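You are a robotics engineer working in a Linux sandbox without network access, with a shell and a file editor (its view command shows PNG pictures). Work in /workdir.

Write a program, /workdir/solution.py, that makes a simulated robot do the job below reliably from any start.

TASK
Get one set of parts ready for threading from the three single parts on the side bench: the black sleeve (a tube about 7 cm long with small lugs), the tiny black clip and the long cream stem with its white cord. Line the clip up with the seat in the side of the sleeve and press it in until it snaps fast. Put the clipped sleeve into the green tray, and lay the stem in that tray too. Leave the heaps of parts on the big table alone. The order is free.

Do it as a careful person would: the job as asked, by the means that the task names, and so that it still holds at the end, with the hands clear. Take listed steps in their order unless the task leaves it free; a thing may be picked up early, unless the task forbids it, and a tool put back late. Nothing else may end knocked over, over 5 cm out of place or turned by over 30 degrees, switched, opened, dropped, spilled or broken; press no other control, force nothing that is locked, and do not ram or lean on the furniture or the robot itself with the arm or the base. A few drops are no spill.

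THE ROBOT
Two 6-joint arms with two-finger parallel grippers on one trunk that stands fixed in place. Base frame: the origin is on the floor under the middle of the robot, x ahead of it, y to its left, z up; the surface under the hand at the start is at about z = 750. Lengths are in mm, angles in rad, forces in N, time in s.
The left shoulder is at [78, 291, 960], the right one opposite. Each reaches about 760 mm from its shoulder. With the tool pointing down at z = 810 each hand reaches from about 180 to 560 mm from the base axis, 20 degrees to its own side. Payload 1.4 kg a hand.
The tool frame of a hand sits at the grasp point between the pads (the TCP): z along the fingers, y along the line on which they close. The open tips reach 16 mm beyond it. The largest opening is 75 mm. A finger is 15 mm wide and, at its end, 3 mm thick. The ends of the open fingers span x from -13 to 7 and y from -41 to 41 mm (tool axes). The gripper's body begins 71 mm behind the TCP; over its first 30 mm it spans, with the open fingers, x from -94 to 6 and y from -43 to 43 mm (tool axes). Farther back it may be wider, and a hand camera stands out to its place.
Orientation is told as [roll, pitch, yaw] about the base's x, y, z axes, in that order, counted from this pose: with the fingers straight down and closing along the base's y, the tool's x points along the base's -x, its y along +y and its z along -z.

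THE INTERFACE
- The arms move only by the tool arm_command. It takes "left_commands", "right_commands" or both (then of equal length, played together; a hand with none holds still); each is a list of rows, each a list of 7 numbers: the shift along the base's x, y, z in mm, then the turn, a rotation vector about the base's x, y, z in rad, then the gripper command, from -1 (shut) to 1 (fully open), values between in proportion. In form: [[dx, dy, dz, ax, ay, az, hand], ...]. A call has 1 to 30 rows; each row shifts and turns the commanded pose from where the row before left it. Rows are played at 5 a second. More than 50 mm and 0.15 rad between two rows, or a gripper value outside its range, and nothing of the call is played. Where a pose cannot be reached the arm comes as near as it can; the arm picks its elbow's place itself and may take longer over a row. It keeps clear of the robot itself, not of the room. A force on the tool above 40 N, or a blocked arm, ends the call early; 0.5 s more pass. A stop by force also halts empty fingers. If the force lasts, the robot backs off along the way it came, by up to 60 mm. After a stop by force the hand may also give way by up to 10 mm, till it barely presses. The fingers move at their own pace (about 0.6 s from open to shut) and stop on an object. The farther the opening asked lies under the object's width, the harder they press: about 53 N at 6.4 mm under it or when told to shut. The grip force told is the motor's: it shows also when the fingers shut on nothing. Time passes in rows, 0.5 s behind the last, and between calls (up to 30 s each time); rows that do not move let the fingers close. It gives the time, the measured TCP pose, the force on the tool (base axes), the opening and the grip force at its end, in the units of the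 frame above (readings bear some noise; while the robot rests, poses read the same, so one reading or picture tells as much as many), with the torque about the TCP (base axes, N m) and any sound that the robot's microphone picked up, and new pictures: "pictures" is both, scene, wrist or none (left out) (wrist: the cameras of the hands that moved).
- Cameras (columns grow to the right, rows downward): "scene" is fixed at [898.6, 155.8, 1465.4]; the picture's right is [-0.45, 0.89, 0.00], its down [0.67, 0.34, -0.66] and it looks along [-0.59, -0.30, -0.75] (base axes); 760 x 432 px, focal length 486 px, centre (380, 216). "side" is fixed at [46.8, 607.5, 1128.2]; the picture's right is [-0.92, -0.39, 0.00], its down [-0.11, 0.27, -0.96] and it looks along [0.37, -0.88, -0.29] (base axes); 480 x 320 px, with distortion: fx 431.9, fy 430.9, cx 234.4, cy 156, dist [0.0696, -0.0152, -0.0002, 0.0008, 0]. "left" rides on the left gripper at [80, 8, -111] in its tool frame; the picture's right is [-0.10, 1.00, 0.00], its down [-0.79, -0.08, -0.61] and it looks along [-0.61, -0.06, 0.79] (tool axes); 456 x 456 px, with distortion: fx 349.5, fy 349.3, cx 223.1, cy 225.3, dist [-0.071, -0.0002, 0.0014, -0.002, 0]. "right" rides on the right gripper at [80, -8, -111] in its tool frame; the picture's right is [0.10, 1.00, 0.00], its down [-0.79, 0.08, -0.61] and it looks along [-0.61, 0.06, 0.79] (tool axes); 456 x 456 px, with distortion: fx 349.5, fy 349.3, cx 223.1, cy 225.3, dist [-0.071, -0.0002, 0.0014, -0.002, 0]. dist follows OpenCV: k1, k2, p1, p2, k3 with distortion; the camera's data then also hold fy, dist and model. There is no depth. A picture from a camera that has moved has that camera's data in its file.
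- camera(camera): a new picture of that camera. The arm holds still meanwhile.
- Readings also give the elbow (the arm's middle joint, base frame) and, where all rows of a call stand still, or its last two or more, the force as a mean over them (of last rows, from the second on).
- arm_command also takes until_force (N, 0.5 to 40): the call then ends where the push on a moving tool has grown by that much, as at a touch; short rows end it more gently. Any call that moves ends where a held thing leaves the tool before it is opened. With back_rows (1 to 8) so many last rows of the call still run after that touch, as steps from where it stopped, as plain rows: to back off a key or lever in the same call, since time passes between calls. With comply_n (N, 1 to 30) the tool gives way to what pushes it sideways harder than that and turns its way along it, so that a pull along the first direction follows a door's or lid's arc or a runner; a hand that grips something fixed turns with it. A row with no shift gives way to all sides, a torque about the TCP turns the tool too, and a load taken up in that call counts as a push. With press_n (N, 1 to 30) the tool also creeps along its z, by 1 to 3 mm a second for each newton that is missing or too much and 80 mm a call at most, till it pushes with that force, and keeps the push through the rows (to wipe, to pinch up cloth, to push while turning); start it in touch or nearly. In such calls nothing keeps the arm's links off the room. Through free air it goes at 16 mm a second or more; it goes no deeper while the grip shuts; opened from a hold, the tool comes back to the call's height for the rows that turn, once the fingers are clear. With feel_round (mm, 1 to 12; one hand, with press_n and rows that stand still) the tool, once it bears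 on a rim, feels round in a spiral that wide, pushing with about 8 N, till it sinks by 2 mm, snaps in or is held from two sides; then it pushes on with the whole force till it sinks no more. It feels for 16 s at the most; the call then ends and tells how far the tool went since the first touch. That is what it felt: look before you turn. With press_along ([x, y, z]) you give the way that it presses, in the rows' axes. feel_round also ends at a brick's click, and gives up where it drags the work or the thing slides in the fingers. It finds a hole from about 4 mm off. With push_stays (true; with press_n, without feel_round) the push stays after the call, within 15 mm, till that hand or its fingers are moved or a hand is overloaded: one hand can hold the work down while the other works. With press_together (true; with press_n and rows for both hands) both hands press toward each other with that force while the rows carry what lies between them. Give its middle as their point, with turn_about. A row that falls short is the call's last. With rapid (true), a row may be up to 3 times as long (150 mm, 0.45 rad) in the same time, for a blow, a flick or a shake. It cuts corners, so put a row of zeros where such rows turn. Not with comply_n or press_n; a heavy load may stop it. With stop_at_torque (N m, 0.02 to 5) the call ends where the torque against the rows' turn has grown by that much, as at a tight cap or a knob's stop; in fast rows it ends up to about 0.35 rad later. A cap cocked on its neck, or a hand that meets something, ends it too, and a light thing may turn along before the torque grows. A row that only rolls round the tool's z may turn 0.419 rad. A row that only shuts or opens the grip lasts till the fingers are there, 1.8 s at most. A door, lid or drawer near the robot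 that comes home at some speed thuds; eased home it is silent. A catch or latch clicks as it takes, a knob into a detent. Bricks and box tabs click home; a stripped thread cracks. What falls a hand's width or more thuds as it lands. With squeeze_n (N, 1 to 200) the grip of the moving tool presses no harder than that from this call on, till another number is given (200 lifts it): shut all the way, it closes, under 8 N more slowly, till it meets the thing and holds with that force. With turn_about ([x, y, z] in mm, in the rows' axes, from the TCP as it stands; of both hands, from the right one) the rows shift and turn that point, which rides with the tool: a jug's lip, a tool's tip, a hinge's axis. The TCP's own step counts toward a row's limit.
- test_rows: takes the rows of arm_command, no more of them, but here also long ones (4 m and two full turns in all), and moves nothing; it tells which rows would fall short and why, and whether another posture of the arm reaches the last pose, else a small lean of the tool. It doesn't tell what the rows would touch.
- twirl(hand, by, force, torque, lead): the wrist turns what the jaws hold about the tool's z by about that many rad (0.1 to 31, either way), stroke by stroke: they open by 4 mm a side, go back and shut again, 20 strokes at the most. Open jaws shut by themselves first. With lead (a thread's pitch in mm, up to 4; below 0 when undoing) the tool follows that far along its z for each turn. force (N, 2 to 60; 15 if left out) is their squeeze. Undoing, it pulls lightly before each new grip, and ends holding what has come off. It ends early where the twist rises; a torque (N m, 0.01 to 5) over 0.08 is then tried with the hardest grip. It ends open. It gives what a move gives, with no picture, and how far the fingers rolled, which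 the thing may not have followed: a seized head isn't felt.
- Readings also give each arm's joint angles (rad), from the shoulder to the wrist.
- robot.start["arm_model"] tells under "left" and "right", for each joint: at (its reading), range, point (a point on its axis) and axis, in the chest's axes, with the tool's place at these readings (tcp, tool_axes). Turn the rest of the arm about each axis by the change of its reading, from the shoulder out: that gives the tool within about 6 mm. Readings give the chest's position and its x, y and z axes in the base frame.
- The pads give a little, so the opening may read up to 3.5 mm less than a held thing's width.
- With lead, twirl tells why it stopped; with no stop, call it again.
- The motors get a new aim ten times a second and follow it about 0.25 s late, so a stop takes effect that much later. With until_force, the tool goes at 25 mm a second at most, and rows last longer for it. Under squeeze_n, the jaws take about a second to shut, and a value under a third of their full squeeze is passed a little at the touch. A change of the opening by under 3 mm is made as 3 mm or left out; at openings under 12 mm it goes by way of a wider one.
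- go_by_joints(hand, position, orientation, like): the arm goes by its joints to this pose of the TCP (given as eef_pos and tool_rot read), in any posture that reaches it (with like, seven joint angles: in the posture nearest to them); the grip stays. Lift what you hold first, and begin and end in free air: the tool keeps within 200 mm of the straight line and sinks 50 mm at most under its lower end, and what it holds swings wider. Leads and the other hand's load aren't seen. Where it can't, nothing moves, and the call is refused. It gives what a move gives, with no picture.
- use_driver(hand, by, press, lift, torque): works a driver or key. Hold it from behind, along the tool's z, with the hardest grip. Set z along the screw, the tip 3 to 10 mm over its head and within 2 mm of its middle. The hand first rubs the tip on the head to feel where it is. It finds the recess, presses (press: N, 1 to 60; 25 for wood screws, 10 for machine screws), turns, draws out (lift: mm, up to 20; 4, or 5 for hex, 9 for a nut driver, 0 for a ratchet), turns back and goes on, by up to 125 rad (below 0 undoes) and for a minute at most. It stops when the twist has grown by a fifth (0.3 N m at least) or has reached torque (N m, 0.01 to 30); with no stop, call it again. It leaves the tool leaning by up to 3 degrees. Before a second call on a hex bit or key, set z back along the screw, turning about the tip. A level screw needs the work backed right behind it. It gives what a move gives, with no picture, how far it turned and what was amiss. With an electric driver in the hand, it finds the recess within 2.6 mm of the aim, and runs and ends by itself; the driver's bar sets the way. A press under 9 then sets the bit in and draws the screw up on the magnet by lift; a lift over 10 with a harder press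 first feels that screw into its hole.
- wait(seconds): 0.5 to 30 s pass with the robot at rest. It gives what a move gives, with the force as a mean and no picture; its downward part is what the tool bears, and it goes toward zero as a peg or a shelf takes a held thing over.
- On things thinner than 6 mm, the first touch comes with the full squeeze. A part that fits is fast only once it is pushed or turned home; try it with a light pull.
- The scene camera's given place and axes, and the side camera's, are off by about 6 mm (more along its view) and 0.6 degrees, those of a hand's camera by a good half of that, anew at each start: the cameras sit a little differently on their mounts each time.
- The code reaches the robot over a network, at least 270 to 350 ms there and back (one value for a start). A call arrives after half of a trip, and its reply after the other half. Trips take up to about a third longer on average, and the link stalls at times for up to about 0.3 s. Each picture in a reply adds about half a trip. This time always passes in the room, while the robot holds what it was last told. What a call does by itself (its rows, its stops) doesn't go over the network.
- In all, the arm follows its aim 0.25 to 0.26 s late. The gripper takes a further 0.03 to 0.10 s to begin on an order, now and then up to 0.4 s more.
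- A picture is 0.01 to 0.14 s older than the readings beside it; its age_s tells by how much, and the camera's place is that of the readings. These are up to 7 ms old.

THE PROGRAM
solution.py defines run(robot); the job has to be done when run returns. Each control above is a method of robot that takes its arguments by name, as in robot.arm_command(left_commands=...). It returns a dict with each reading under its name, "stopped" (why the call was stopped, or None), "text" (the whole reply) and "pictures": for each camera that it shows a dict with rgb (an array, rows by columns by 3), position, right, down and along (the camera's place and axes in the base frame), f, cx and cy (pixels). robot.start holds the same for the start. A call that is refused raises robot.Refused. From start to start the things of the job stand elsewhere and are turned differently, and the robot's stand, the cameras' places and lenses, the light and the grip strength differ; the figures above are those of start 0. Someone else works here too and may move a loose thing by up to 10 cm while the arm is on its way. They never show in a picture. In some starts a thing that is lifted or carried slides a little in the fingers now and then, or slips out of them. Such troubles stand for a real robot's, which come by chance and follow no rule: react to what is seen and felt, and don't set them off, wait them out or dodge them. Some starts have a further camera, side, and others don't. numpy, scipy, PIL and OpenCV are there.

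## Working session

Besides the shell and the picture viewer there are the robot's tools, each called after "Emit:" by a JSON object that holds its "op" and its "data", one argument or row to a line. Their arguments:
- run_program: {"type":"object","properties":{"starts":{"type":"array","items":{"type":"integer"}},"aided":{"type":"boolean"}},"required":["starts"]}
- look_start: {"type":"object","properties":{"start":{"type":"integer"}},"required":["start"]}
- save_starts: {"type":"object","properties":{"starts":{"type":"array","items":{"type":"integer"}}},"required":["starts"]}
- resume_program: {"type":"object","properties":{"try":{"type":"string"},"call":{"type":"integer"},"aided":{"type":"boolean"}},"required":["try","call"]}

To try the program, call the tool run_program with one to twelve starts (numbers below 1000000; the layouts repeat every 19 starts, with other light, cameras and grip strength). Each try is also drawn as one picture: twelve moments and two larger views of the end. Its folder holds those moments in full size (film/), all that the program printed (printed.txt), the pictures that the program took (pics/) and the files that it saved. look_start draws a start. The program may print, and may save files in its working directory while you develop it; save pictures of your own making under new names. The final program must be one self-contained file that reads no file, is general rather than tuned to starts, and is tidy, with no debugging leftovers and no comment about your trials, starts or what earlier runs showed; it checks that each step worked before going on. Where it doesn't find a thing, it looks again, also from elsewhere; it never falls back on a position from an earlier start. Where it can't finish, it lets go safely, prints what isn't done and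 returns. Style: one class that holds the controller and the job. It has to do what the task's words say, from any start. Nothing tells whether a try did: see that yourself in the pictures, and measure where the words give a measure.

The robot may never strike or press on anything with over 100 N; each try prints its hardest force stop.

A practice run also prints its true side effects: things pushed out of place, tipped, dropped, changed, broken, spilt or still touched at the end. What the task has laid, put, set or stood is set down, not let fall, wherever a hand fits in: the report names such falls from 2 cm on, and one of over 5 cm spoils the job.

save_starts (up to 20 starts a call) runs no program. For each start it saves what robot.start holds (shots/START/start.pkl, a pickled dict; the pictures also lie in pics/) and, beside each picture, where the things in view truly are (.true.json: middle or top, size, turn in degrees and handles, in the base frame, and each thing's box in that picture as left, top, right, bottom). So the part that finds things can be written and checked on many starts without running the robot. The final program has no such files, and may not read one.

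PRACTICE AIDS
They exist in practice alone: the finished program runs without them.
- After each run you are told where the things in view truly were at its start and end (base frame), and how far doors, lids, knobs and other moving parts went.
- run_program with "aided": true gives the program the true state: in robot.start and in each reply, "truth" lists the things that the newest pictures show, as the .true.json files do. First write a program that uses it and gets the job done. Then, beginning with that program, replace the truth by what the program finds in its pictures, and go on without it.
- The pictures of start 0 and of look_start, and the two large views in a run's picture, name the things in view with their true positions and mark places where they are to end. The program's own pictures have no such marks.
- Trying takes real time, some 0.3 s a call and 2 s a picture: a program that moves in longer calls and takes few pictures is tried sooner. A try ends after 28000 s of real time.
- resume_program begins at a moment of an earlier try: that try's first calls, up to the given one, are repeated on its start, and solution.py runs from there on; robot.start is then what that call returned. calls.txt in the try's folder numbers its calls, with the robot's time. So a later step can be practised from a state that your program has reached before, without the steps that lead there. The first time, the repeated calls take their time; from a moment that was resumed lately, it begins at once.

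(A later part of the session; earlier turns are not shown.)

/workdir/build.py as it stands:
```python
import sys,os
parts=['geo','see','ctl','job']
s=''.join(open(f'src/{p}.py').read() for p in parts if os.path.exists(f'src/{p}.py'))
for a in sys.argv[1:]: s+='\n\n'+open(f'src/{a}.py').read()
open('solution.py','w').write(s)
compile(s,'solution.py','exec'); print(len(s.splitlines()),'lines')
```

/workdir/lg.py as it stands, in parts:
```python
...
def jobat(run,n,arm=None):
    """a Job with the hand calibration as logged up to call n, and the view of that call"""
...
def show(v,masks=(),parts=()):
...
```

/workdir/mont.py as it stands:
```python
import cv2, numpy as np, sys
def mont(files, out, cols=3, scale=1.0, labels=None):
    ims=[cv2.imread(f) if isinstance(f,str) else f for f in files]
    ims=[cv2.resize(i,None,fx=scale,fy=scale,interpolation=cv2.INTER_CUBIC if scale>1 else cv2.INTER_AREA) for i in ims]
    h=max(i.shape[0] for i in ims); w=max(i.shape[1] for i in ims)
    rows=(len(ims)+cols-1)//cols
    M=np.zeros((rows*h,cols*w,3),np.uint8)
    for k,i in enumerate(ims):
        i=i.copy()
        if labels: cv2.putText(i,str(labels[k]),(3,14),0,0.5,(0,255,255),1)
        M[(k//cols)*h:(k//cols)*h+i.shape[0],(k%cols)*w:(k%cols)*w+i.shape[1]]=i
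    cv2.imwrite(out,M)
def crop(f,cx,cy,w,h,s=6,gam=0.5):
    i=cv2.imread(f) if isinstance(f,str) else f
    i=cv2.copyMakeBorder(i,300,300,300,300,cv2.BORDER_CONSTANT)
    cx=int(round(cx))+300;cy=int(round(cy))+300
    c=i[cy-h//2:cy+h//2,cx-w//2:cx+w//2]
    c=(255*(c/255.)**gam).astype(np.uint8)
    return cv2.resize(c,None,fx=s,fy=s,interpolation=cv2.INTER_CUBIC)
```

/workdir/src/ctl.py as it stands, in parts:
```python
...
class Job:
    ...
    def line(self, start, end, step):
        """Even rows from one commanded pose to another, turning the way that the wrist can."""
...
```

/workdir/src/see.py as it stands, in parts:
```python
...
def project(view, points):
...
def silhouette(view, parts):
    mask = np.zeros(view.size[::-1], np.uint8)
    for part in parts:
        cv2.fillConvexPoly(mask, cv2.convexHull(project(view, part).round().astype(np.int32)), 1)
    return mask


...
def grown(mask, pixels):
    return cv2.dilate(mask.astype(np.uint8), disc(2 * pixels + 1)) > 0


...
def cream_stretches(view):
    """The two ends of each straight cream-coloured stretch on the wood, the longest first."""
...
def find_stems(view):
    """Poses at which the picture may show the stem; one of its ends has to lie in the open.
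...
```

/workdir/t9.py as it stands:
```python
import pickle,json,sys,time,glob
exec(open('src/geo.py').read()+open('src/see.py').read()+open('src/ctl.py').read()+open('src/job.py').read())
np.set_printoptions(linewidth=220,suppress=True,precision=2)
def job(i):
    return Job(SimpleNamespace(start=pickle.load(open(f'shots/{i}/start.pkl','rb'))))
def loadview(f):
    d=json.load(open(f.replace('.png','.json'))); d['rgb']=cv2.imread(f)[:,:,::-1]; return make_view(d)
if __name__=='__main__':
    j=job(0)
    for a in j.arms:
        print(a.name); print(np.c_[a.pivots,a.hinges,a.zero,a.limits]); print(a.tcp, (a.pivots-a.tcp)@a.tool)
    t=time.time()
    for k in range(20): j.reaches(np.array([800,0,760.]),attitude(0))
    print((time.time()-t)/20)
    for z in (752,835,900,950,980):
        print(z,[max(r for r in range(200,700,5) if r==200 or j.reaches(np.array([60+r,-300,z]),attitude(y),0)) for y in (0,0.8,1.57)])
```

```bash
cd /workdir && sed -n 260,500p src/job.py
```

```text
        self.hold((self.arm.lead + self.arm.rising) / 2)
        self.clasp("stem", 3.5, 13)

    def lay_stem(self, stem, rest, grip):
        """Lift the stem till the cord hangs free, and bring it down head first: the cord trails into the tray."""
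        x, y, _ = local(rest[:3], self.tray)
        entry = in_tray(self.tray, -x, y - np.copysign(75, y), CORD_FREE - TABLE, 0, rest[5] - self.tray[5])
        low = rest + np.r_[12 * heading(rest[5]) + 55 * UP, 0, 0, 0]
        self.rise(25)
        for pose in (stem + (0, 0, 60, 0, 0, 0), stem + (0, 0, 190, 0, 0, 0), entry):
            self.move(*self.leaned(pose, grip), step=20)
        self.check_tray()
        self.move(*self.leaned(0.4 * entry + 0.6 * low, grip), step=15)
        self.move(*in_hand(low, grip), step=12, tolerance=8)
        self.move(*in_hand(rest + np.r_[12 * heading(rest[5]) + 25 * UP, 0, 0, 0], grip), step=10)
        self.stem_in_tray = local(stretch(rest, -10, STEM_LENGTH + 10), self.tray)
        self.set_down(*in_hand(rest, grip), 26)
        self.confirm_stowed("stem")

    def confirm_stowed(self, name):
        """Check with the hand's camera that the thing just set down lies in the tray."""
        self.set_gap(50)
        self.stowed |= {name} & tray_contents(self.look())
        self.log("stowed", name, name in self.stowed)

    def return_tray(self):
        self.carry_tray([(40 * short, self.tray_home - (short, 0, 0, 0, 0, 0)) for short in (0, 15)])

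    # ------------------------------------------------------------ clip and sleeve

    def come_over(self, name, pose, height, travel_height=CRUISE):
        """Bring the fingertips over the sleeve or the clip and along it; gives its pose from there."""
        for _ in range(3):
            axes = self.grip_for(pose)[1]
            if axes is None:
                raise Setback(f"the {name} is out of reach")
            self.travel(pose[:3] + height * UP - 8 * axes[:, 0], axes, travel_height)
            expected, pose = pose, self.recognise(self.look(), name, pose)
            if pose is None:
                break
            if np.linalg.norm(pose[:2] - expected[:2]) < 20 and abs(wrap(pose[5] - expected[5], np.pi)) < 0.3:
                return pose
        raise Setback(f"the {name} has gone from its place")

    def pick_clip(self, clip):
        """Grip the clip a little above its foot; gives the foot's place in the tool's axes."""
        clip = self.come_over("clip", clip, 32)
        self.set_gap(20)
        self.move(clip[:3] + 9 * UP, self.along(clip), step=6)
        view = self.look()
        clip = self.track(view, "clip", clip)
        upright = self.along(clip)
        self.stroke(clip[:3] + 5 * UP - self.pose()[0], upright)
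        self.arm.lead = self.lead()
        self.touch_down(TABLE)
        table = self.pose()[0][2]
        self.log("table", table)
        clip[:3] = on_plane(view, project(view, clip[:3]), table + CLIP_HEIGHT / 2)[0]
        shift = (CLIP_FOOT + 0.5) * UP
        for _ in range(10):
            self.stroke(shift, upright)
            clip = self.track(self.look(), "clip", clip)
            tip, axes = self.pose()
            error = tip - np.r_[clip[:2], table + CLIP_FOOT]
            self.log("pick", error @ axes * (1, 1, -1), np.degrees(turn_between(axes, self.along(clip))))
            if (abs(error @ axes) < (1.8, 2.5, 0.6)).all():
                break
            shift = -0.7 * error
        else:
            raise Setback("the fingers would not settle at the clip")
        self.hold(0.7 * self.lead() + 0.3 * self.arm.rising)
        self.clasp("clip", 5, 8.5)
        foot = max(self.pose()[0][2] - table, 0)
        self.rise(25)
        return self.clip_in_hand(foot)

    def clip_in_hand(self, foot):
        """Measure the held clip in the slit between the fingers, with wood behind it."""
        view, (tip, axes), gap = self.look(), self.pose(), self.reading("finger_gap")
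        far, near = dark_stretch(view, tip + (foot - CLIP_HEIGHT) * axes[:, 2], axes[:, 0], 14)
        self.log("in hand", far, near, foot, gap)
        if not (5 < gap < 8.5 and 7 < near - far < 16):
            raise Setback("the clip is not rightly in the fingers")
        return np.array([far + 5.2, 0, foot])

    def line_up(self, sleeve, foot, tolerance):
        """Set the clip's foot, at this place in the tool's axes, onto the seat; gives the sleeve's pose."""
        def error_now():
            tip, axes = self.pose()
            return tip + axes @ foot - sleeve[:3] - axes_of(sleeve) @ SEAT

        shift, height, touching = 9 * UP - error_now(), 5.5, False
        for count in range(16):
            self.stroke(shift, self.along(sleeve))
            view, (tip, axes) = self.look(), self.pose()
            view.hidden.append((CLIP[0] + foot - (0, 0, CLIP_HEIGHT / 2)) @ axes.T + tip)
            sleeve = self.track(view, "sleeve", sleeve)
            error = raw = error_now()
            if touching:
                ray = tip - view.eye
                error = error - ray * (error[2] - 0.4) / ray[2]
            aligned = (abs(error @ axes)[:2] < tolerance).all()
            self.log("seat", touching, error @ turn(sleeve[5] * UP), raw[2], np.degrees(turn_between(axes, self.along(sleeve))), self.reading("force")[2], np.sign(-axes[:,0]@heading(sleeve[5])))
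            if touching and aligned:
                return sleeve
            if touching:
                shift = -0.6 * error * (1, 1, 0)
                continue
            self.arm.lead = self.lead()
            shift = (height * UP - error) * (0.7 if count else 1)
            if aligned and abs(error[2] - height) < 2.5:
                shift[2], touching = -1.5 - error[2], True
        raise Setback("the hand would not line up with the seat")

    def press(self):
        """Press straight down, harder and harder, till a snap is heard; then ease off."""
        start, tip, heard = self.arm.aim, self.pose()[0], len(self.sounds)
        for force in range(6, 28, 3):
            jacobian = self.kinematics(self.reading("joint angles")[JOINTS])[2]
            lead = jacobian @ (jacobian.T @ np.r_[-force * UP, 0, 0, 0] / STIFFNESS)
            self.play(self.line(self.arm.aim, led(start, lead), 4))
            way = self.pose()[0] - tip
            self.log("push", force, way, self.reading("force"))
            if len(self.sounds) > heard or np.linalg.norm(way[:2]) > 3 or way[2] < -7:
                break
        self.play(self.line(self.arm.aim, start, 6))
        self.rise(25)

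    def clip_is_fast(self):
        """Whether the last thing heard of the clip was that it snapped in, not that it popped out."""
        return re.findall("snap|pop", " ".join(self.sounds))[-1:] == ["snap"]

    def snap_clip(self):
        sleeve, clip = self.search_part("sleeve"), self.search_part("clip")
        if all(self.grip_for(sleeve)[0] > CRAMPED or np.isinf(self.grip_for(clip)[0]) for self.arm in self.arms):
            return self.carry_sleeve(sleeve, self.places_on_table(clip))
        self.choose_arm(lambda: (max(self.grip_for(sleeve)[0], self.grip_for(clip)[0]), None))
        sleeve, clip = self.locate("sleeve", sleeve), self.locate("clip", clip)
        foot = self.pick_clip(clip)
        sleeve = self.line_up(self.come_over("sleeve", sleeve, 32, TABLE + 35), foot, (1.0, 1.0))
        self.hold((self.arm.lead + self.arm.rising) / 2)
        self.set_gap(25)
        self.rise(12)
        self.set_gap(0)
        self.log("after", "open")
        for _ in range(2):
            sleeve = self.line_up(sleeve, np.array([0, 0, CLIP_HEIGHT]), (1.5, 0.9))
            self.press()
            self.look()
            self.log("after", "press")
            if self.clip_is_fast():
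                return
        raise Setback("the clip did not snap")

    def places_on_table(self, near):
        """Poses for the sleeve on bare wood between the arms, with costs that grow with the way to near."""
        bare, around = ~clutter(self.view), box(range(-50, 51, 10), range(-50, 51, 10), (0,))
        spots = [np.array([x, y, TABLE + SLEEVE_RADIUS]) for x in range(260, 421, 40) for y in range(-200, 201, 40)]
        return [(2000 + 3 * np.linalg.norm(spot[:2] - near[:2]), np.r_[spot, 0, 0, yaw])
                for spot in spots
                if box_distance(spot, self.tray, TRAY_HALF) > 120 and sample(self.view, bare, spot + around).all()
                for yaw in np.arange(4) * np.pi / 2]

    def stow_sleeve(self):
        """Put the sleeve on a free spot of the tray's floor, or else nearer to it for the other arm."""
        sleeve, rests = self.search_part("sleeve"), []
        free, around = ~grown(~self.view.green, 2), box(range(-40, 41, 5), range(-20, 21, 5), (-SLEEVE_RADIUS,))
        for cost, rest in sleeve_rests(self.tray):
            points = placed([around], rest)[0]
            if self.stem_in_tray is not None:
                stem = placed([self.stem_in_tray], self.tray)[0]
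                cost += 40 * max(25 - box_distance(stem, rest, (36, 20)).min(), 0)
            rests.append((cost + 3000 * (1 - sample(self.view, free, points).mean()), rest))
        self.carry_sleeve(sleeve, rests + self.places_on_table(self.tray))
        self.confirm_stowed("sleeve")

    def carry_sleeve(self, sleeve, rests):
        """Take the sleeve by its thick end and set it down at the best of the rests."""
        self.choose_arm(lambda: (self.plan_carry(sleeve, SLEEVE_GRIPS, rests, self.tray)[0], None))
        sleeve = self.locate("sleeve", sleeve)
        grip, rest = self.plan_carry(sleeve, SLEEVE_GRIPS, rests, self.tray)[1]
        if grip is None:
            raise Setback("the sleeve is out of reach")
        self.log("sleeve plan", grip, rest)
        tip, axes = in_hand(sleeve, grip)
        self.set_gap(40)
        self.travel(tip + 35 * UP, axes)
        tip, axes = in_hand(self.track(self.look(), "sleeve", sleeve) * (1, 1, 1, 0, 0, 1), grip)
        self.move(tip + 18 * UP, axes, step=8, tolerance=3)
        self.move(tip + 4 * UP, axes, step=5)
        self.touch_down(TABLE)
        self.hold((self.arm.lead + self.arm.rising) / 2)
        self.clasp("sleeve", 11, 24)
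        self.rise(25)
        tip, axes = in_hand(rest, grip)
        self.travel(tip + 55 * UP, axes, tip[2] + 60)
        self.check_tray()
        self.set_down(tip, axes, 32)

    # ------------------------------------------------------------ the job

    def find_tray(self):
        """Find the tray anew. As it stands on the table, it also tells how high the scene camera truly is."""
        tray = self.search("tray", find_trays)
        if not self.view.hidden:
            self.scene_drop += tray[2] - TABLE
        tray[2] = TABLE
        if self.tray is not None:
            tray[5] = self.tray[5] + wrap(tray[5] - self.tray[5], np.pi)
        if self.tray_home is not None and np.linalg.norm(tray[:2] - self.tray_home[:2]) < 28:
            self.tray_home = None
        self.tray = tray

    def left_to_do(self):
        """The steps that are not done, in their order, each with what is lacking."""
        steps = {self.stow_stem: "stem" not in self.stowed and "the stem is not in the tray",
                 self.return_tray: self.tray_home is not None and "the tray is not back in its place",
                 self.snap_clip: not self.clip_is_fast() and "the clip is not fast in the sleeve",
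                 self.stow_sleeve: "sleeve" not in self.stowed and "the sleeve is not in the tray"}
        if self.tray_home is not None and self.distance(self.tray_home) > EASY_REACH:
            steps[self.return_tray] = steps.pop(self.return_tray)
        return {step: lack for step, lack in steps.items() if lack}

    def work(self):
        tries = collections.Counter()
        for _ in range(36):
            try:
                self.find_tray()
                self.log("left", *self.left_to_do().values())
                steps = [step for step in self.left_to_do()
                         if tries[step] < 8 and (step != self.stow_sleeve or self.clip_is_fast())]
                if not steps:
                    break
                tries[steps[0]] += 1
                steps[0]()
            except (Setback, self.robot.Refused) as setback:
                print(f"Setback: {setback}.")
                self.let_go()
        lacks = self.left_to_do().values()
        print(f"Not done: {'; '.join(lacks)}." if lacks else "Done.")
```

```bash
cd /workdir && python3 build.py dev x6 && cat lg.py ends.py
```

```text
1357 lines
"""replay helper: views as the job saw them"""
from t9 import *
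from mont import mont
def pics(run):
    return sorted(glob.glob(f'runs/{run}/pics/*.png'))
def picat(run,n):
    """picture file of spy call n (1-based)"""
    log=pickle.load(open(f'runs/{run}/log.pkl','rb'))
    k=sum(1 for c in log[:n] if c[0]=='camera')
    return [f for f in pics(run) if not f.split('/')[-1].startswith('000')][k-1]
class Rep(Job):
    pass
def jobat(run,n,arm=None):
    """a Job with the hand calibration as logged up to call n, and the view of that call"""
    import re
    log=pickle.load(open(f'runs/{run}/log.pkl','rb')); i=int(run.split('start')[1])
    st=pickle.load(open(f'shots/{i%19}/start.pkl','rb')); f=picat(run,n)
    d=json.load(open(f.replace('.png','.json'))); d['rgb']=cv2.imread(f)[:,:,::-1]
    cam=log[n-1][1]['camera']
    j=Job(SimpleNamespace(start=st,camera=lambda camera:{'pictures':{cam:d}})); j.state={**st,**([{}]+[c[2] for c in log[:n] if c[0]=='arm_command'])[-1]}
    for l in open(f'runs/{run}/more.txt'):
        m=re.match(r'\[(\d+)\] (\w) hand (.*)',l)
        if m and int(m[1])<n:
            a=j.arms['lr'.index(m[2])]; v=re.findall(r'\[([^\[\]]*)\]',m[3]); 
            a.tilt=np.radians(np.array(v[-2].split(),float))
            if float(l.split()[-1])>0.6: a.fingers=a.fingers+np.array(v[-1].split(),float)
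    if cam=='scene': return j,j.overview()
    j.arm=j.arms[HANDS.index(cam)]
    return j,j.look()
def truthat(run,n):
    T={}
    for k,kw,o in pickle.load(open(f'runs/{run}/log.pkl','rb'))[:n]:
        for t in o.get('truth',[]): T[t['name'].split()[-1]]=t
    return {k:np.r_[t['centre'],0,0,np.radians(t.get('yaw',0))] for k,t in T.items()}
def show(v,masks=(),parts=()):
    im=np.ascontiguousarray((255*(v.rgb/255)**0.7).astype(np.uint8)[:,:,::-1])
    for m,c in zip(masks,((0,0,255),(255,0,0),(0,255,255))):
        cv2.drawContours(im,cv2.findContours(m.astype(np.uint8),cv2.RETR_LIST,cv2.CHAIN_APPROX_NONE)[0],-1,c,1)
    for p,c in zip(parts,((255,0,255),(255,255,0))):
        a,b,bl,n=outline(v,p,4); C=np.vstack(p)
        if len(a):
            for q in project(v,C[a]*(1-bl)+C[b]*bl): cv2.circle(im,tuple(q.round().astype(int).tolist()),1,c,-1)
    return im
import glob,sys
from t9 import *
from mont import mont
ims=[];L=[]
for d in sorted(sum((glob.glob(f'runs/{r}_start*') for r in sys.argv[1:]),[]),key=lambda d:int(d.split('start')[1])):
    f=sorted(glob.glob(d+'/pics/*scene.png'))[-1]; v=loadview(f); r,c=np.nonzero(cv2.morphologyEx(v.green.astype(np.uint8),cv2.MORPH_OPEN,disc(7))); x,y=int(c.mean()),int(r.mean())
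    im=cv2.copyMakeBorder(cv2.imread(f),200,200,200,200,0)[y+85:y+315,x+60:x+340]; ims.append(im); L.append(d[5:])
mont(ims,'v/a.png',4 if len(ims)>6 else 3,1.1 if len(ims)>6 else 1.3,L)
```

Emit:
{"op": "run_program", "data": {
  "starts": [3,5,6,9,10,12,16,17,100,134,143,101],
  "aided": true
}}

```text
start 3: the program ran to its end; ended at 314 s after 197 calls; force stops 0; side effects: none; picture: runs/041_start3/film.png
truly, at the start (base frame, mm): spare black sleeve middle [334.0, 154.0, 758.0], turned 30.0 degrees; green tray middle [525.0, -123.0, 776.0], turned 2.0 degrees; spare stem middle [389.0, -24.0, 754.0], turned 10.0 degrees; loose clip middle [280.0, 120.0, 752.0], turned 180.0 degrees; stem's tied cord middle [289.0, -141.0, 752.0]
truly, at the end (base frame, mm): spare black sleeve middle [555.0, -43.0, 762.0], turned -88.0 degrees; green tray middle [534.0, -124.0, 772.0], turned 1.0 degrees; spare stem middle [493.0, -127.0, 759.0], turned 91.0 degrees; stem's tied cord middle [537.0, -205.0, 756.0]; white tip middle [490.0, -13.0, 757.0], turned to -1.2 degrees (shut 0.0, open 90.0)
truly, parts that move: white tip turns from 0 (shut) to 90 (open) degrees: -1.2 at the start, -74.4 to -1.1 on the way, -1.2 at the end
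  [159] heard: snap
Done.

start 5: the program ran to its end; ended at 400 s after 245 calls; force stops 0; side effects: none; picture: runs/041_start5/film.png
truly, at the start (base frame, mm): spare black sleeve middle [394.0, 142.0, 758.0], turned -62.0 degrees; green tray middle [525.0, -173.0, 776.0], turned 2.0 degrees; spare stem middle [389.0, -74.0, 754.0], turned 10.0 degrees; stem's tied cord middle [289.0, -191.0, 752.0]; loose clip middle [280.0, 70.0, 752.0], turned 180.0 degrees
truly, at the end (base frame, mm): spare black sleeve middle [394.0, 142.0, 758.0], turned -63.0 degrees; green tray middle [529.0, -176.0, 772.0], turned 1.0 degrees; spare stem middle [490.0, -188.0, 759.0], turned 91.0 degrees; loose clip middle [395.0, 140.0, 767.0], turned 117.0 degrees; stem's tied cord middle [507.0, -312.0, 759.0]; white tip middle [487.0, -73.0, 757.0], turned to -1.2 degrees (shut 0.0, open 90.0)
truly, parts that move: white tip turns from 0 (shut) to 90 (open) degrees: -1.2 at the start, -80.2 to -1.2 on the way, -1.2 at the end
  [169] heard: snap
Setback: the sleeve is out of reach.
   at [185]
Setback: the sleeve is out of reach.
   at [193]
Setback: the sleeve is out of reach.
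   at [201]
Setback: the sleeve is out of reach.
   at [209]
Setback: the sleeve is out of reach.
   at [217]
Setback: the sleeve is out of reach.
   at [225]
Setback: the sleeve is out of reach.
   at [233]
Setback: the sleeve is out of reach.
   at [241]
Not done: the sleeve is not in the tray.

start 6: the program ran to its end; ended at 451 s after 303 calls; force stops 0; side effects: none; picture: runs/041_start6/film.png
truly, at the start (base frame, mm): spare black sleeve middle [256.0, -53.0, 758.0], turned 83.0 degrees; green tray middle [520.0, -176.0, 776.0], turned 3.0 degrees; spare stem middle [383.0, -76.0, 754.0], turned 7.0 degrees; loose clip middle [280.0, 70.0, 752.0], turned 180.0 degrees; stem's tied cord middle [245.0, -162.0, 760.0]
truly, at the end (base frame, mm): spare black sleeve middle [513.0, -274.0, 765.0], turned 3.0 degrees; green tray middle [532.0, -176.0, 776.0], turned 4.0 degrees; spare stem middle [383.0, -76.0, 754.0], turned 7.0 degrees; stem's tied cord middle [245.0, -163.0, 760.0]; loose clip middle [515.0, -274.0, 773.0], turned 3.0 degrees
truly, parts that move: white tip turns from 0 (shut) to 90 (open) degrees: -0.3 at the start, -0.3 to -0.3 on the way, -0.3 at the end
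Setback: the stem is not where it seemed to be.
   at [42]
Setback: the stem is not where it seemed to be.
   at [91]
Setback: the stem is not where it seemed to be.
   at [106]
Setback: the stem is not where it seemed to be.
   at [123]
Setback: the stem is not where it seemed to be.
   at [142]
Setback: the stem is nowhere to be seen.
   at [160]
  [253] heard: snap
Setback: the sleeve already lies in the tray.
   at [299]
Not done: the stem is not in the tray.

start 9: the program ran to its end; ended at 297 s after 190 calls; force stops 0; side effects: none; picture: runs/041_start9/film.png
truly, at the start (base frame, mm): spare black sleeve middle [288.0, -89.0, 758.0], turned -64.0 degrees; green tray middle [575.0, -223.0, 776.0], turned 2.0 degrees; spare stem middle [439.0, -124.0, 754.0], turned 10.0 degrees; loose clip middle [330.0, 20.0, 752.0], turned 180.0 degrees; stem's tied cord middle [339.0, -241.0, 752.0]
truly, at the end (base frame, mm): spare black sleeve middle [599.0, -244.0, 762.0], turned 93.0 degrees; green tray middle [581.0, -228.0, 772.0], turned 1.0 degrees; spare stem middle [536.0, -231.0, 758.0], turned -87.0 degrees; white tip middle [542.0, -345.0, 757.0], turned to -2.9 degrees (shut 0.0, open 90.0); stem's tied cord middle [525.0, -155.0, 755.0]; loose clip middle [599.0, -242.0, 771.0], turned 93.0 degrees
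truly, parts that move: white tip turns from 0 (shut) to 90 (open) degrees: -1.2 at the start, -86.1 to -1.2 on the way, -2.9 at the end
  [151] heard: snap
Done.

start 10: the program ran to its end; ended at 281 s after 187 calls; force stops 0; side effects: none; picture: runs/041_start10/film.png
truly, at the start (base frame, mm): spare black sleeve middle [265.0, -5.0, 758.0], turned 52.0 degrees; green tray middle [525.0, -173.0, 776.0], turned 2.0 degrees; spare stem middle [389.0, -74.0, 754.0], turned 10.0 degrees; loose clip middle [280.0, 70.0, 752.0], turned 180.0 degrees; stem's tied cord middle [289.0, -191.0, 752.0]
truly, at the end (base frame, mm): spare black sleeve middle [536.0, -220.0, 762.0], turned 93.0 degrees; green tray middle [521.0, -271.0, 772.0], turned 2.0 degrees; spare stem middle [484.0, -265.0, 759.0], turned 91.0 degrees; white tip middle [483.0, -151.0, 757.0], turned to -1.2 degrees (shut 0.0, open 90.0); loose clip middle [536.0, -218.0, 771.0], turned -86.0 degrees; stem's tied cord middle [532.0, -355.0, 756.0]
truly, parts that move: white tip turns from 0 (shut) to 90 (open) degrees: -1.2 at the start, -80.4 to -1.2 on the way, -1.2 at the end
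  [5] MOVED tray [525.0, -173.0, 776.0] [519.0, -237.0, 776.0]
  [6] MOVED tray [519.0, -237.0, 776.0] [517.0, -252.0, 772.0]
Setback: the tray has been moved.
   at [13]
  [147] heard: snap
  [180] MOVED sleeve [538.0, -218.0, 775.0] [536.0, -220.0, 762.0]
  [180] MOVED clip [538.0, -217.0, 784.0] [536.0, -218.0, 771.0]
Done.

start 12: the program ran to its end; ended at 317 s after 212 calls; force stops 0; side effects: none; picture: runs/041_start12/film.png
truly, at the start (base frame, mm): spare black sleeve middle [420.0, 150.0, 758.0], turned 7.0 degrees; green tray middle [575.0, -73.0, 776.0], turned 2.0 degrees; spare stem middle [439.0, 26.0, 754.0], turned 10.0 degrees; loose clip middle [330.0, 170.0, 752.0], turned 180.0 degrees; stem's tied cord middle [339.0, -91.0, 752.0]
truly, at the end (base frame, mm): spare black sleeve middle [645.0, 4.0, 762.0], turned -91.0 degrees; green tray middle [579.0, -77.0, 772.0], turned 1.0 degrees; spare stem middle [572.0, -64.0, 758.0], turned 93.0 degrees
truly, parts that move: white tip turns from 0 (shut) to 90 (open) degrees: -1.2 at the start, -88.1 to 1.9 on the way, 1.9 at the end
Setback: the hand does not see the tray's wall.
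   at [81]
  [175] heard: snap
Done.

start 16: the program ran to its end; ended at 300 s after 192 calls; force stops 0; side effects: none; picture: runs/041_start16/film.png
truly, at the start (base frame, mm): spare black sleeve middle [365.0, 0.0, 758.0], turned -71.0 degrees; green tray middle [623.0, 125.0, 776.0], turned 92.0 degrees; spare stem middle [524.0, -11.0, 754.0], turned 100.0 degrees; loose clip middle [380.0, -120.0, 752.0], turned -90.0 degrees; stem's tied cord middle [641.0, -111.0, 752.0]
truly, at the end (base frame, mm): spare black sleeve middle [553.0, 118.0, 762.0], turned 3.0 degrees; green tray middle [626.0, 125.0, 772.0], turned 93.0 degrees; spare stem middle [572.0, 148.0, 758.0], turned 150.0 degrees; white tip middle [471.0, 199.0, 757.0], turned to 32.2 degrees (shut 0.0, open 90.0); loose clip middle [555.0, 118.0, 771.0], turned 5.0 degrees
truly, parts that move: white tip turns from 0 (shut) to 90 (open) degrees: -1.2 at the start, -1.2 to 32.2 on the way, 32.2 at the end
  [154] heard: snap
Done.

start 17: the program ran to its end; ended at 320 s after 206 calls; force stops 0; side effects: none; picture: runs/041_start17/film.png
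truly, at the start (base frame, mm): spare black sleeve middle [316.0, -96.0, 758.0], turned 17.0 degrees; green tray middle [623.0, 125.0, 776.0], turned 92.0 degrees; spare stem middle [524.0, -11.0, 754.0], turned 100.0 degrees; loose clip middle [380.0, -120.0, 752.0], turned -90.0 degrees; stem's tied cord middle [641.0, -111.0, 752.0]
truly, at the end (base frame, mm): spare black sleeve middle [539.0, 88.0, 762.0], turned 1.0 degrees; green tray middle [630.0, 121.0, 772.0], turned 90.0 degrees; spare stem middle [615.0, 148.0, 759.0], turned -177.0 degrees; white tip middle [501.0, 143.0, 757.0], turned to -1.2 degrees (shut 0.0, open 90.0); loose clip middle [541.0, 88.0, 771.0], turned -178.0 degrees
truly, parts that move: white tip turns from 0 (shut) to 90 (open) degrees: -1.2 at the start, -69.1 to 0.5 on the way, -1.2 at the end
  [160] heard: snap
Done.

start 100: the program ran to its end; ended at 369 s after 245 calls; force stops 0; side effects: none; picture: runs/041_start100/film.png
truly, at the start (base frame, mm): spare black sleeve middle [394.0, 142.0, 758.0], turned -62.0 degrees; green tray middle [525.0, -173.0, 776.0], turned 2.0 degrees; spare stem middle [389.0, -74.0, 754.0], turned 10.0 degrees; stem's tied cord middle [289.0, -191.0, 752.0]; loose clip middle [280.0, 70.0, 752.0], turned 180.0 degrees
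truly, at the end (base frame, mm): spare black sleeve middle [577.0, -106.0, 762.0], turned -91.0 degrees; green tray middle [526.0, -178.0, 772.0], turned 1.0 degrees; spare stem middle [485.0, -167.0, 759.0], turned 92.0 degrees; stem's tied cord middle [535.0, -243.0, 756.0]; white tip middle [481.0, -53.0, 757.0], turned to -1.2 degrees (shut 0.0, open 90.0); loose clip middle [577.0, -108.0, 771.0], turned 89.0 degrees
truly, parts that move: white tip turns from 0 (shut) to 90 (open) degrees: -1.2 at the start, -85 to -1.1 on the way, -1.2 at the end
Setback: the clip is not where it seemed to be.
   at [105]
  [121] left hand out of reach, approached as far as the arm can: row 9 (row 9: the arm would meet the robot's body; short by 19.0 mm and 0.017 rad)
Setback: the left arm stopped: out of reach.
   at [121]
  [131] left hand out of reach, approached as far as the arm can: row 9 (row 9: the arm would meet the robot's body; short by 20.0 mm and 0.017 rad)
Setback: the left arm stopped: out of reach.
   at [131]
  [141] left hand out of reach, approached as far as the arm can: row 9 (row 9: the arm would meet the robot's body; short by 15.0 mm and 0.017 rad)
Setback: the left arm stopped: out of reach.
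   at [141]
  [206] heard: snap
  [238] MOVED clip [565.0, -106.0, 775.0] [577.0, -108.0, 771.0]
Done.

start 134: the program ran to its end; ended at 390 s after 262 calls; force stops 0; side effects: none; picture: runs/041_start134/film.png
truly, at the start (base frame, mm): spare black sleeve middle [269.0, 5.0, 758.0], turned 11.0 degrees; green tray middle [525.0, -173.0, 776.0], turned 2.0 degrees; spare stem middle [389.0, -74.0, 754.0], turned 10.0 degrees; loose clip middle [280.0, 70.0, 752.0], turned 180.0 degrees; stem's tied cord middle [289.0, -191.0, 752.0]
truly, at the end (base frame, mm): spare black sleeve middle [576.0, -135.0, 762.0], turned 91.0 degrees; green tray middle [515.0, -181.0, 772.0], turned 0.0 degrees; spare stem middle [507.0, -154.0, 759.0], turned 90.0 degrees; stem's tied cord middle [548.0, -240.0, 756.0]; white tip middle [507.0, -40.0, 757.0], turned to -1.2 degrees (shut 0.0, open 90.0); loose clip middle [576.0, -133.0, 771.0], turned -88.0 degrees
truly, parts that move: white tip turns from 0 (shut) to 90 (open) degrees: -1.2 at the start, -86.5 to -1.2 on the way, -1.2 at the end
  [220] heard: snap
Done.

start 143: the program ran to its end; ended at 340 s after 213 calls; force stops 0; side effects: none; picture: runs/041_start143/film.png
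truly, at the start (base frame, mm): spare black sleeve middle [265.0, -5.0, 758.0], turned 52.0 degrees; green tray middle [525.0, -173.0, 776.0], turned 2.0 degrees; spare stem middle [389.0, -74.0, 754.0], turned 10.0 degrees; loose clip middle [280.0, 70.0, 752.0], turned 180.0 degrees; stem's tied cord middle [289.0, -191.0, 752.0]
truly, at the end (base frame, mm): spare black sleeve middle [474.0, -220.0, 762.0], turned -88.0 degrees; green tray middle [537.0, -166.0, 772.0], turned 1.0 degrees; spare stem middle [527.0, -203.0, 759.0], turned -82.0 degrees; loose clip middle [474.0, -222.0, 771.0], turned 89.0 degrees; white tip middle [542.0, -316.0, 757.0], turned to -1.2 degrees (shut 0.0, open 90.0); stem's tied cord middle [495.0, -125.0, 755.0]
truly, parts that move: white tip turns from 0 (shut) to 90 (open) degrees: -1.2 at the start, -76.6 to -1.1 on the way, -1.2 at the end
  [174] heard: snap
Done.

start 101: the program ran to its end; ended at 508 s after 326 calls; force stops 0; side effects: finished tray was pushed out of place; picture: runs/041_start101/film.png
truly, at the start (base frame, mm): spare black sleeve middle [256.0, -53.0, 758.0], turned 83.0 degrees; green tray middle [520.0, -176.0, 776.0], turned 3.0 degrees; spare stem middle [383.0, -76.0, 754.0], turned 7.0 degrees; loose clip middle [280.0, 70.0, 752.0], turned 180.0 degrees; stem's tied cord middle [245.0, -162.0, 760.0]
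truly, at the end (base frame, mm): spare black sleeve middle [515.0, -248.0, 762.0], turned 22.0 degrees; green tray middle [572.0, -156.0, 772.0], turned -22.0 degrees; spare stem middle [259.0, -197.0, 754.0], turned -90.0 degrees; white tip middle [247.0, -299.0, 753.0], turned to 86.4 degrees (shut 0.0, open 90.0); stem's tied cord middle [303.0, -125.0, 751.0]; loose clip middle [517.0, -247.0, 771.0], turned 21.0 degrees
truly, parts that move: white tip turns from 0 (shut) to 90 (open) degrees: 0.6 at the start, 0.6 to 86.4 on the way, 86.4 at the end
Setback: the stem is not where it seemed to be.
   at [41]
  [68] stopped in row 9 (right hand): the held thing left the tool; the commanded pose is now the measured one
Setback: the right arm stopped: stopped in row 9 (right hand): the held thing left the tool; the commanded pose is now the measured one.
   at [68]
Setback: the stem is not where it seemed to be.
   at [85]
Setback: the stem is not where it seemed to be.
   at [104]
Setback: the stem is not where it seemed to be.
   at [125]
Setback: the stem is nowhere to be seen.
   at [145]
Setback: the stem is not where it seemed to be.
   at [153]
  [253] heard: snap
Setback: the tray has been moved.
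   at [284]
Not done: the stem is not in the tray.
```

```bash
cd /workdir && cut -c1-220 runs/041_start6/more.txt | head -60; echo ------; cut -c1-220 runs/041_start101/more.txt | head -70; python3 ends.py 041
```

```text
[3] r search tray 0 [ 517.7 -172.4  754.8    0.     0.     1.6]
[3] r left the stem is not in the tray the clip is not fast in the sleeve the sleeve is not in the tray
[4] r search stem 0 [280.8 -82.3 753.5   0.    0.    0.1]
[10] r hand [[-3.75 -0.64  0.78] [-3.76 -0.09  3.23] [-3.62  0.17  1.6 ]] [-3.6   0.93  1.87] [-1.37 -0.6   5.58] 0.92
[13] r tray [ 0.  98.5 24.   0.   0. ] [-2.4 -1.   0.   0.   0.  -0. ] 0.89 [ -20. -100.    0.    0.    0.    0.]
[18] r clasp tray 2.8 [ 417.  -175.6  773.7]
[32] r search tray 0 [ 497.2 -274.9  744.9    0.     0.     1.6]
[32] r left the stem is not in the tray the tray is not back in its place the clip is not fast in the sleeve the sleeve is not in the tray
[33] r search stem 0 [277.1 -85.8 753.5   0.    0.    0.1]
[33] r stem plan [50.   0.  -3.   0.2  0. ] [ 462.5 -184.6  756.     0.     0.     4.8]
[40] r hand [[-1.17  0.7   2.8 ] [-1.07  0.68  0.7 ] [-0.8   0.58  1.54]] [-3.87  2.11  3.55] [ 0.33 -0.27  0.02] 0.92
[42] r stem None
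[42] SETBACK the stem is not where it seemed to be
[45] r search tray 0 [ 497.  -275.6  749.4    0.     0.     1.6]
[45] r left the stem is not in the tray the tray is not back in its place the clip is not fast in the sleeve the sleeve is not in the tray
[48] l search stem 1 [ 281.1 -125.5  753.5    0.     0.     0.1]
[56] r hand [[-0.47 -1.13 -1.02] [ 0.71 -0.96 -0.84] [ 1.54 -2.17  0.17]] [-3.33  0.67  2.99] [0.   0.61 0.13] 0.92
[59] r tray [ 0.  98.5 24.   0.   0. ] [ 1.5 -1.1  0.   0.   0.   0. ] 0.97 [-20. -40.   0.   0.   0.   0.]
[64] r clasp tray 2.5 [ 401.2 -280.7  774.5]
[78] r search tray 0 [ 479.6 -315.8  748.8    0.     0.     1.6]
[78] r left the stem is not in the tray the tray is not back in its place the clip is not fast in the sleeve the sleeve is not in the tray
[81] l search stem 1 [ 282.2 -125.9  753.5    0.     0.     0.1]
[82] r stem plan [50.   0.  -3.   0.3  0. ] [ 444.8 -225.5  756.     0.     0.     4.8]
[89] r hand [[-0.36  0.45  3.35] [-1.03  0.5  -1.01] [-1.19  0.63 -0.11]] [-3.69  1.61  3.73] [ 0.13  0.08 -0.13] 0.92
[91] r stem None
[91] SETBACK the stem is not where it seemed to be
[94] r search tray 0 [ 479.5 -316.1  749.8    0.     0.     1.6]
[94] r left the stem is not in the tray the tray is not back in its place the clip is not fast in the sleeve the sleeve is not in the tray
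[104] r search stem 4 [272.5 -80.8 753.5   0.    0.    0.1]
[104] r stem plan [50.  0. -3.  0.  0.] [ 444.7 -225.8  756.     0.     0.     4.8]
[106] r stem None
[106] SETBACK the stem is not where it seemed to be
[109] r search tray 0 [ 479.5 -316.   750.1    0.     0.     1.6]
[109] r left the stem is not in the tray the tray is not back in its place the clip is not fast in the sleeve the sleeve is not in the tray
[121] r search stem 5 [278.6 -86.6 753.5   0.    0.    0.1]
[121] r stem plan [50.  0. -3.  0.  0.] [ 444.7 -225.7  756.     0.     0.     4.8]
[123] r stem None
[123] SETBACK the stem is not where it seemed to be
[126] r search tray 0 [ 479.5 -316.1  749.9    0.     0.     1.6]
[126] r left the stem is not in the tray the tray is not back in its place the clip is not fast in the sleeve the sleeve is not in the tray
[140] r search stem 6 [277.  -98.3 753.5   0.    0.    0.1]
[140] r stem plan [50.  0. -3.  0.  0.] [ 444.7 -225.8  756.     0.     0.     4.8]
[142] r stem None
[142] SETBACK the stem is not where it seemed to be
[145] r search tray 0 [ 479.5 -316.2  749.9    0.     0.     1.6]
[145] r left the stem is not in the tray the tray is not back in its place the clip is not fast in the sleeve the sleeve is not in the tray
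[160] SETBACK the stem is nowhere to be seen
[163] r search tray 0 [ 479.5 -316.   750.1    0.     0.     1.6]
[163] r left the stem is not in the tray the tray is not back in its place the clip is not fast in the sleeve the sleeve is not in the tray
[169] r hand [[ 0.85 -0.05 -1.97] [-0.52 -0.44  0.09] [ 0.33 -1.    1.27]] [-3.42  1.13  3.53] [-0.59 -0.71  0.19] 0.92
[172] r tray [ 0.  98.5 24.   0.   0. ] [2.6 0.  0.  0.  0.  0. ] 0.88 [ 38.2 143.6   0.    0.    0.    0. ]
[177] r clasp tray 2.5 [ 385.3 -321.7  776.1]
[190] r search tray 0 [ 530.2 -171.   757.5    0.     0.     1.6]
[190] r left the stem is not in the tray the clip is not fast in the sleeve the sleeve is not in the tray
[191] r search sleeve 0 [257.5 -42.1 758.4   0.    0.    1.4]
[192] r search clip 0 [282.4  79.5 752.5   0.    0.    3.1]
[198] l hand [[ 4.63  1.11 -0.47] [ 4.02  0.32 -1.72] [ 4.27  0.44 -1.19]] [ 1.65  4.03 -1.13] [-2.87 -1.75  2.32] 0.93
[200] l recognise sleeve [244.2 -72.4 758.1] [-0.5  0.  81. ] 1.36
[202] l recognise clip [274.9  56.4 752.5] [  0.    0.  220.4] 2.30
[206] l recognise clip [279.   58.2 752.5] [   0.     0.  -175.1] 2.48
------
[3] r search tray 0 [ 516.9 -175.4  754.6    0.     0.     1.6]
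[3] r left the stem is not in the tray the clip is not fast in the sleeve the sleeve is not in the tray
[4] r search stem 0 [279.7 -91.5 753.5   0.    0.    0.1]
[10] r hand [[-4.26  0.02  2.  ] [-4.77 -1.89  3.17] [-3.61 -0.21  1.15]] [-4.23  0.55  2.11] [-0.3  -1.79 -4.93] 0.92
[13] r tray [ 0.  98.5 24.   0.   0. ] [-0.7 -0.2  0.   0.   0.  -0. ] 0.99 [ -20. -100.    0.    0.    0.    0.]
[18] r clasp tray 2.6 [ 416.5 -179.6  771.8]
[31] r search tray 0 [ 501.5 -276.3  750.4    0.     0.     1.6]
[31] r left the stem is not in the tray the tray is not back in its place the clip is not fast in the sleeve the sleeve is not in the tray
[32] r search stem 0 [276.7 -79.  753.5   0.    0.    0.1]
[32] r stem plan [50.   0.  -3.   0.2  0. ] [ 465.6 -186.4  756.     0.     0.     4.8]
[39] r hand [[-1.13  1.82  3.86] [-0.92  1.65  1.07] [-0.86  2.11  2.81]] [-3.6   2.55  4.68] [-1.08  0.23  0.37] 0.92
[41] r stem None
[41] SETBACK the stem is not where it seemed to be
[45] r search tray 0 [ 501.5 -276.2  750.2    0.     0.     1.6]
[45] r left the stem is not in the tray the tray is not back in its place the clip is not fast in the sleeve the sleeve is not in the tray
[48] l search stem 1 [ 284.7 -117.7  753.5    0.     0.     0. ]
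[56] r hand [[-1.99 -0.16 -0.55] [ 2.36 -1.04  0.23] [-0.17 -0.84 -2.69]] [-3.58  1.87  3.68] [-0.16  0.83  0.09] 0.92
[59] r tray [ 0.  98.5 24.   0.   3.1] [-0.8 56.9 -0.5  0.   0.   0. ] 0.52 [-60. -60.   0.   0.   0.   0.]
[64] r clasp tray 2.6 [ 407.  -283.4  777. ]
  [68] stopped in row 9 (right hand): the held thing left the tool; the commanded pose is now the measured one
[68] SETBACK the right arm stopped: stopped in row 9 (right hand): the held thing left the tool; the commanded pose is now the measured one
[72] r search tray 0 [ 465.8 -316.9  753.1    0.     0.     1.6]
[72] r left the stem is not in the tray the tray is not back in its place the clip is not fast in the sleeve the sleeve is not in the tray
[75] l search stem 1 [ 284.4 -117.4  753.5    0.     0.     0. ]
[76] r stem plan [50.   0.  -3.   0.5  0. ] [ 430.2 -226.9  756.     0.     0.     4.8]
[83] r hand [[-0.1  -0.36  1.66] [-0.38 -0.18 -0.84] [-0.54 -0.05  0.55]] [-3.97  1.92  4.14] [-0.14 -0.91  0.1 ] 0.93
[85] r stem None
[85] SETBACK the stem is not where it seemed to be
[89] r search tray 0 [ 466.  -316.6  750.5    0.     0.     1.6]
[89] r left the stem is not in the tray the tray is not back in its place the clip is not fast in the sleeve the sleeve is not in the tray
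[102] r search stem 5 [277.5 -73.6 753.5   0.    0.    0.1]
[102] r stem plan [50.  0. -3.  0.  0.] [ 430.3 -226.7  756.     0.     0.     4.8]
[104] r stem None
[104] SETBACK the stem is not where it seemed to be
[108] r search tray 0 [ 466.  -316.6  750.     0.     0.     1.6]
[108] r left the stem is not in the tray the tray is not back in its place the clip is not fast in the sleeve the sleeve is not in the tray
[123] r search stem 6 [281.7 -84.  753.5   0.    0.    0.1]
[123] r stem plan [50.  0. -3.  0.  0.] [ 430.3 -226.6  756.     0.     0.     4.8]
[125] r stem None
[125] SETBACK the stem is not where it seemed to be
[129] r search tray 0 [ 466.1 -316.6  750.2    0.     0.     1.6]
[129] r left the stem is not in the tray the tray is not back in its place the clip is not fast in the sleeve the sleeve is not in the tray
[145] SETBACK the stem is nowhere to be seen
[149] r search tray 0 [ 466.  -316.6  750.     0.     0.     1.6]
[149] r left the stem is not in the tray the tray is not back in its place the clip is not fast in the sleeve the sleeve is not in the tray
[150] r search stem 0 [280.1 -78.4 753.5   0.    0.    0.1]
[150] r stem plan [50.  0. -3.  0.  0.] [ 430.4 -226.7  756.     0.     0.     4.8]
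[153] r stem None
[153] SETBACK the stem is not where it seemed to be
[157] r search tray 0 [ 466.  -316.7  749.9    0.     0.     1.6]
[157] r left the stem is not in the tray the tray is not back in its place the clip is not fast in the sleeve the sleeve is not in the tray
[165] r hand [[-0.01 -0.6  -1.24] [ 1.52 -2.13 -1.18] [ 1.21 -0.83  1.45]] [-2.95  0.83  3.81] [ 1.1  -0.01  0.27] 0.93
[168] r tray [ 0.  98.5 24.   0.   0. ] [-3.4 -1.   0.   0.   0.  -0. ] 1.00 [ 50.9 141.2   0.    0.    0.    0. ]
[173] r clasp tray 2.6 [ 364.4 -322.8  774.6]
[185] r search tray 0 [ 518.8 -179.   746.6    0.     0.     1.6]
[185] r left the stem is not in the tray the clip is not fast in the sleeve the sleeve is not in the tray
[186] r search sleeve 0 [257.2 -51.9 758.4   0.    0.    1.4]
[187] r search clip 0 [279.   66.5 752.5   0.    0.    3.1]
[193] l hand [[ 4.86 -0.5   2.04] [ 4.77  0.67 -0.92] [ 5.61  0.25 -0.21]] [2.42 4.47 0.3 ] [-2.01  1.12 -4.93] 0.93
[195] l recognise sleeve [249.8 -70.3 764.7] [-0.7  0.  81.7] 1.30
[198] l recognise clip [280.7  55.3 752.5] [  0.    0.  179.8] 2.63
[202] l recognise clip [281.9  59.9 752.5] [  0.    0.  179.5] 3.74
[205] l track clip [282.   58.5 752.5] [  0.    0.  177.1] 2.16
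[209] l table 758.33
[212] l track clip [274.9  57.9 760.8] [  0.    0.  174.7] 2.18
[212] l pick [-9.7  0.8 -0.8] [-0.2 -0.3 -2. ]
[215] l track clip [275.2  58.2 760.8] [  0.    0.  177.3] 1.70
[215] l pick [-2.2 -0.6  0.6] [-0.3 -0.1  0.5]
[218] l track clip [274.7  57.7 760.8] [  0.    0.  172.8] 1.56
[218] l pick [-1.3  0.4 -0.5] [-0.2 -0.2 -3.9]
```

View /workdir/v/a.png

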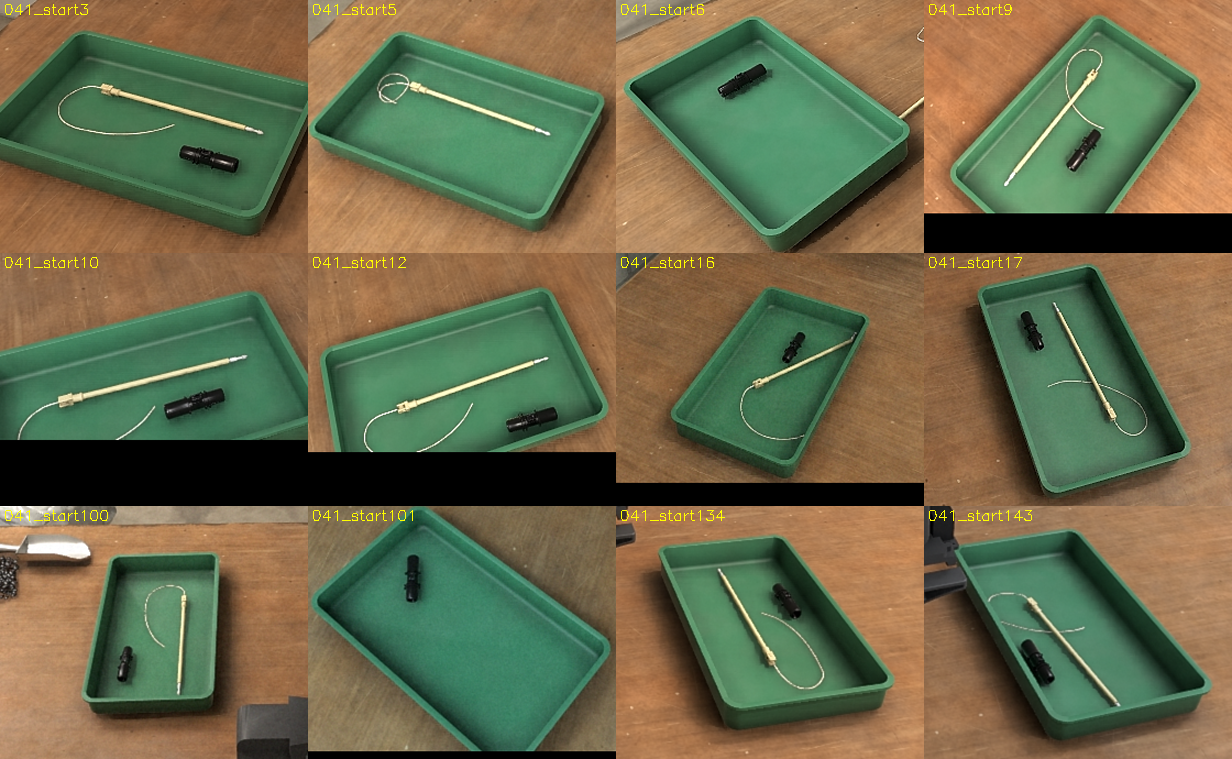

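```bash
cd /workdir && cat > q1.py <<'E'
from lg import *
ims=[]
for run,n in (('041_start6',42),('041_start6',106),('041_start101',41),('041_start6',48)):
    j,v=jobat(run,n)
    og=v.bright > np.percentile(v.bright, 75) - 0.9
    og&=~grown(silhouette(v,v.hidden)|v.green,2)
    im=show(v,[og])
    for e in cream_stretches(v):
        p=project(v,e).round().astype(int); cv2.line(im,tuple(p[0].tolist()),tuple(p[1].tolist()),(255,0,255),1); print(run,n,e)
    print(find_stems(v))
    ims.append(im)
mont(ims,'v/a.png',2,1.4)
E
python3 q1.py; grep -n -E "stem|SETB|stopped" runs/041_start16/more.txt | cut -c1-200
```

```text
041_start6 42 [[445.87 -63.06 753.5 ]
 [278.58 -83.63 753.5 ]]
[]
041_start6 106 [[442.95 -63.02 753.5 ]
 [278.65 -82.88 753.5 ]]
[]
041_start101 41 [[477.37 -56.77 753.5 ]
 [281.45 -71.43 753.5 ]]
[]
041_start6 48 [[ 421.28 -108.49  753.5 ]
 [ 281.06 -125.55  753.5 ]]
[array([ 281.06, -125.55,  753.5 ,    0.  ,    0.  ,    0.12])]
2:[3] r left the stem is not in the tray the clip is not fast in the sleeve the sleeve is not in the tray
3:[4] r search stem 0 [556.3 -98.9 753.5   0.    0.    1.7]
8:[33] r left the stem is not in the tray the tray is not back in its place the clip is not fast in the sleeve the sleeve is not in the tray
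9:[34] r search stem 0 [555.3 -99.6 753.5   0.    0.    1.7]
10:[34] l stem plan [170.    0.   -3.    0.5   3.1] [665.5 283.7 756.    0.    0.    3.2]
11:[38] l stem [ 538.8 -124.4  753.5    0.     0.     1.7]
12:[49] l clasp stem 4.6 [513.   44.3 765. ]
13:[65] l stowed stem True
```

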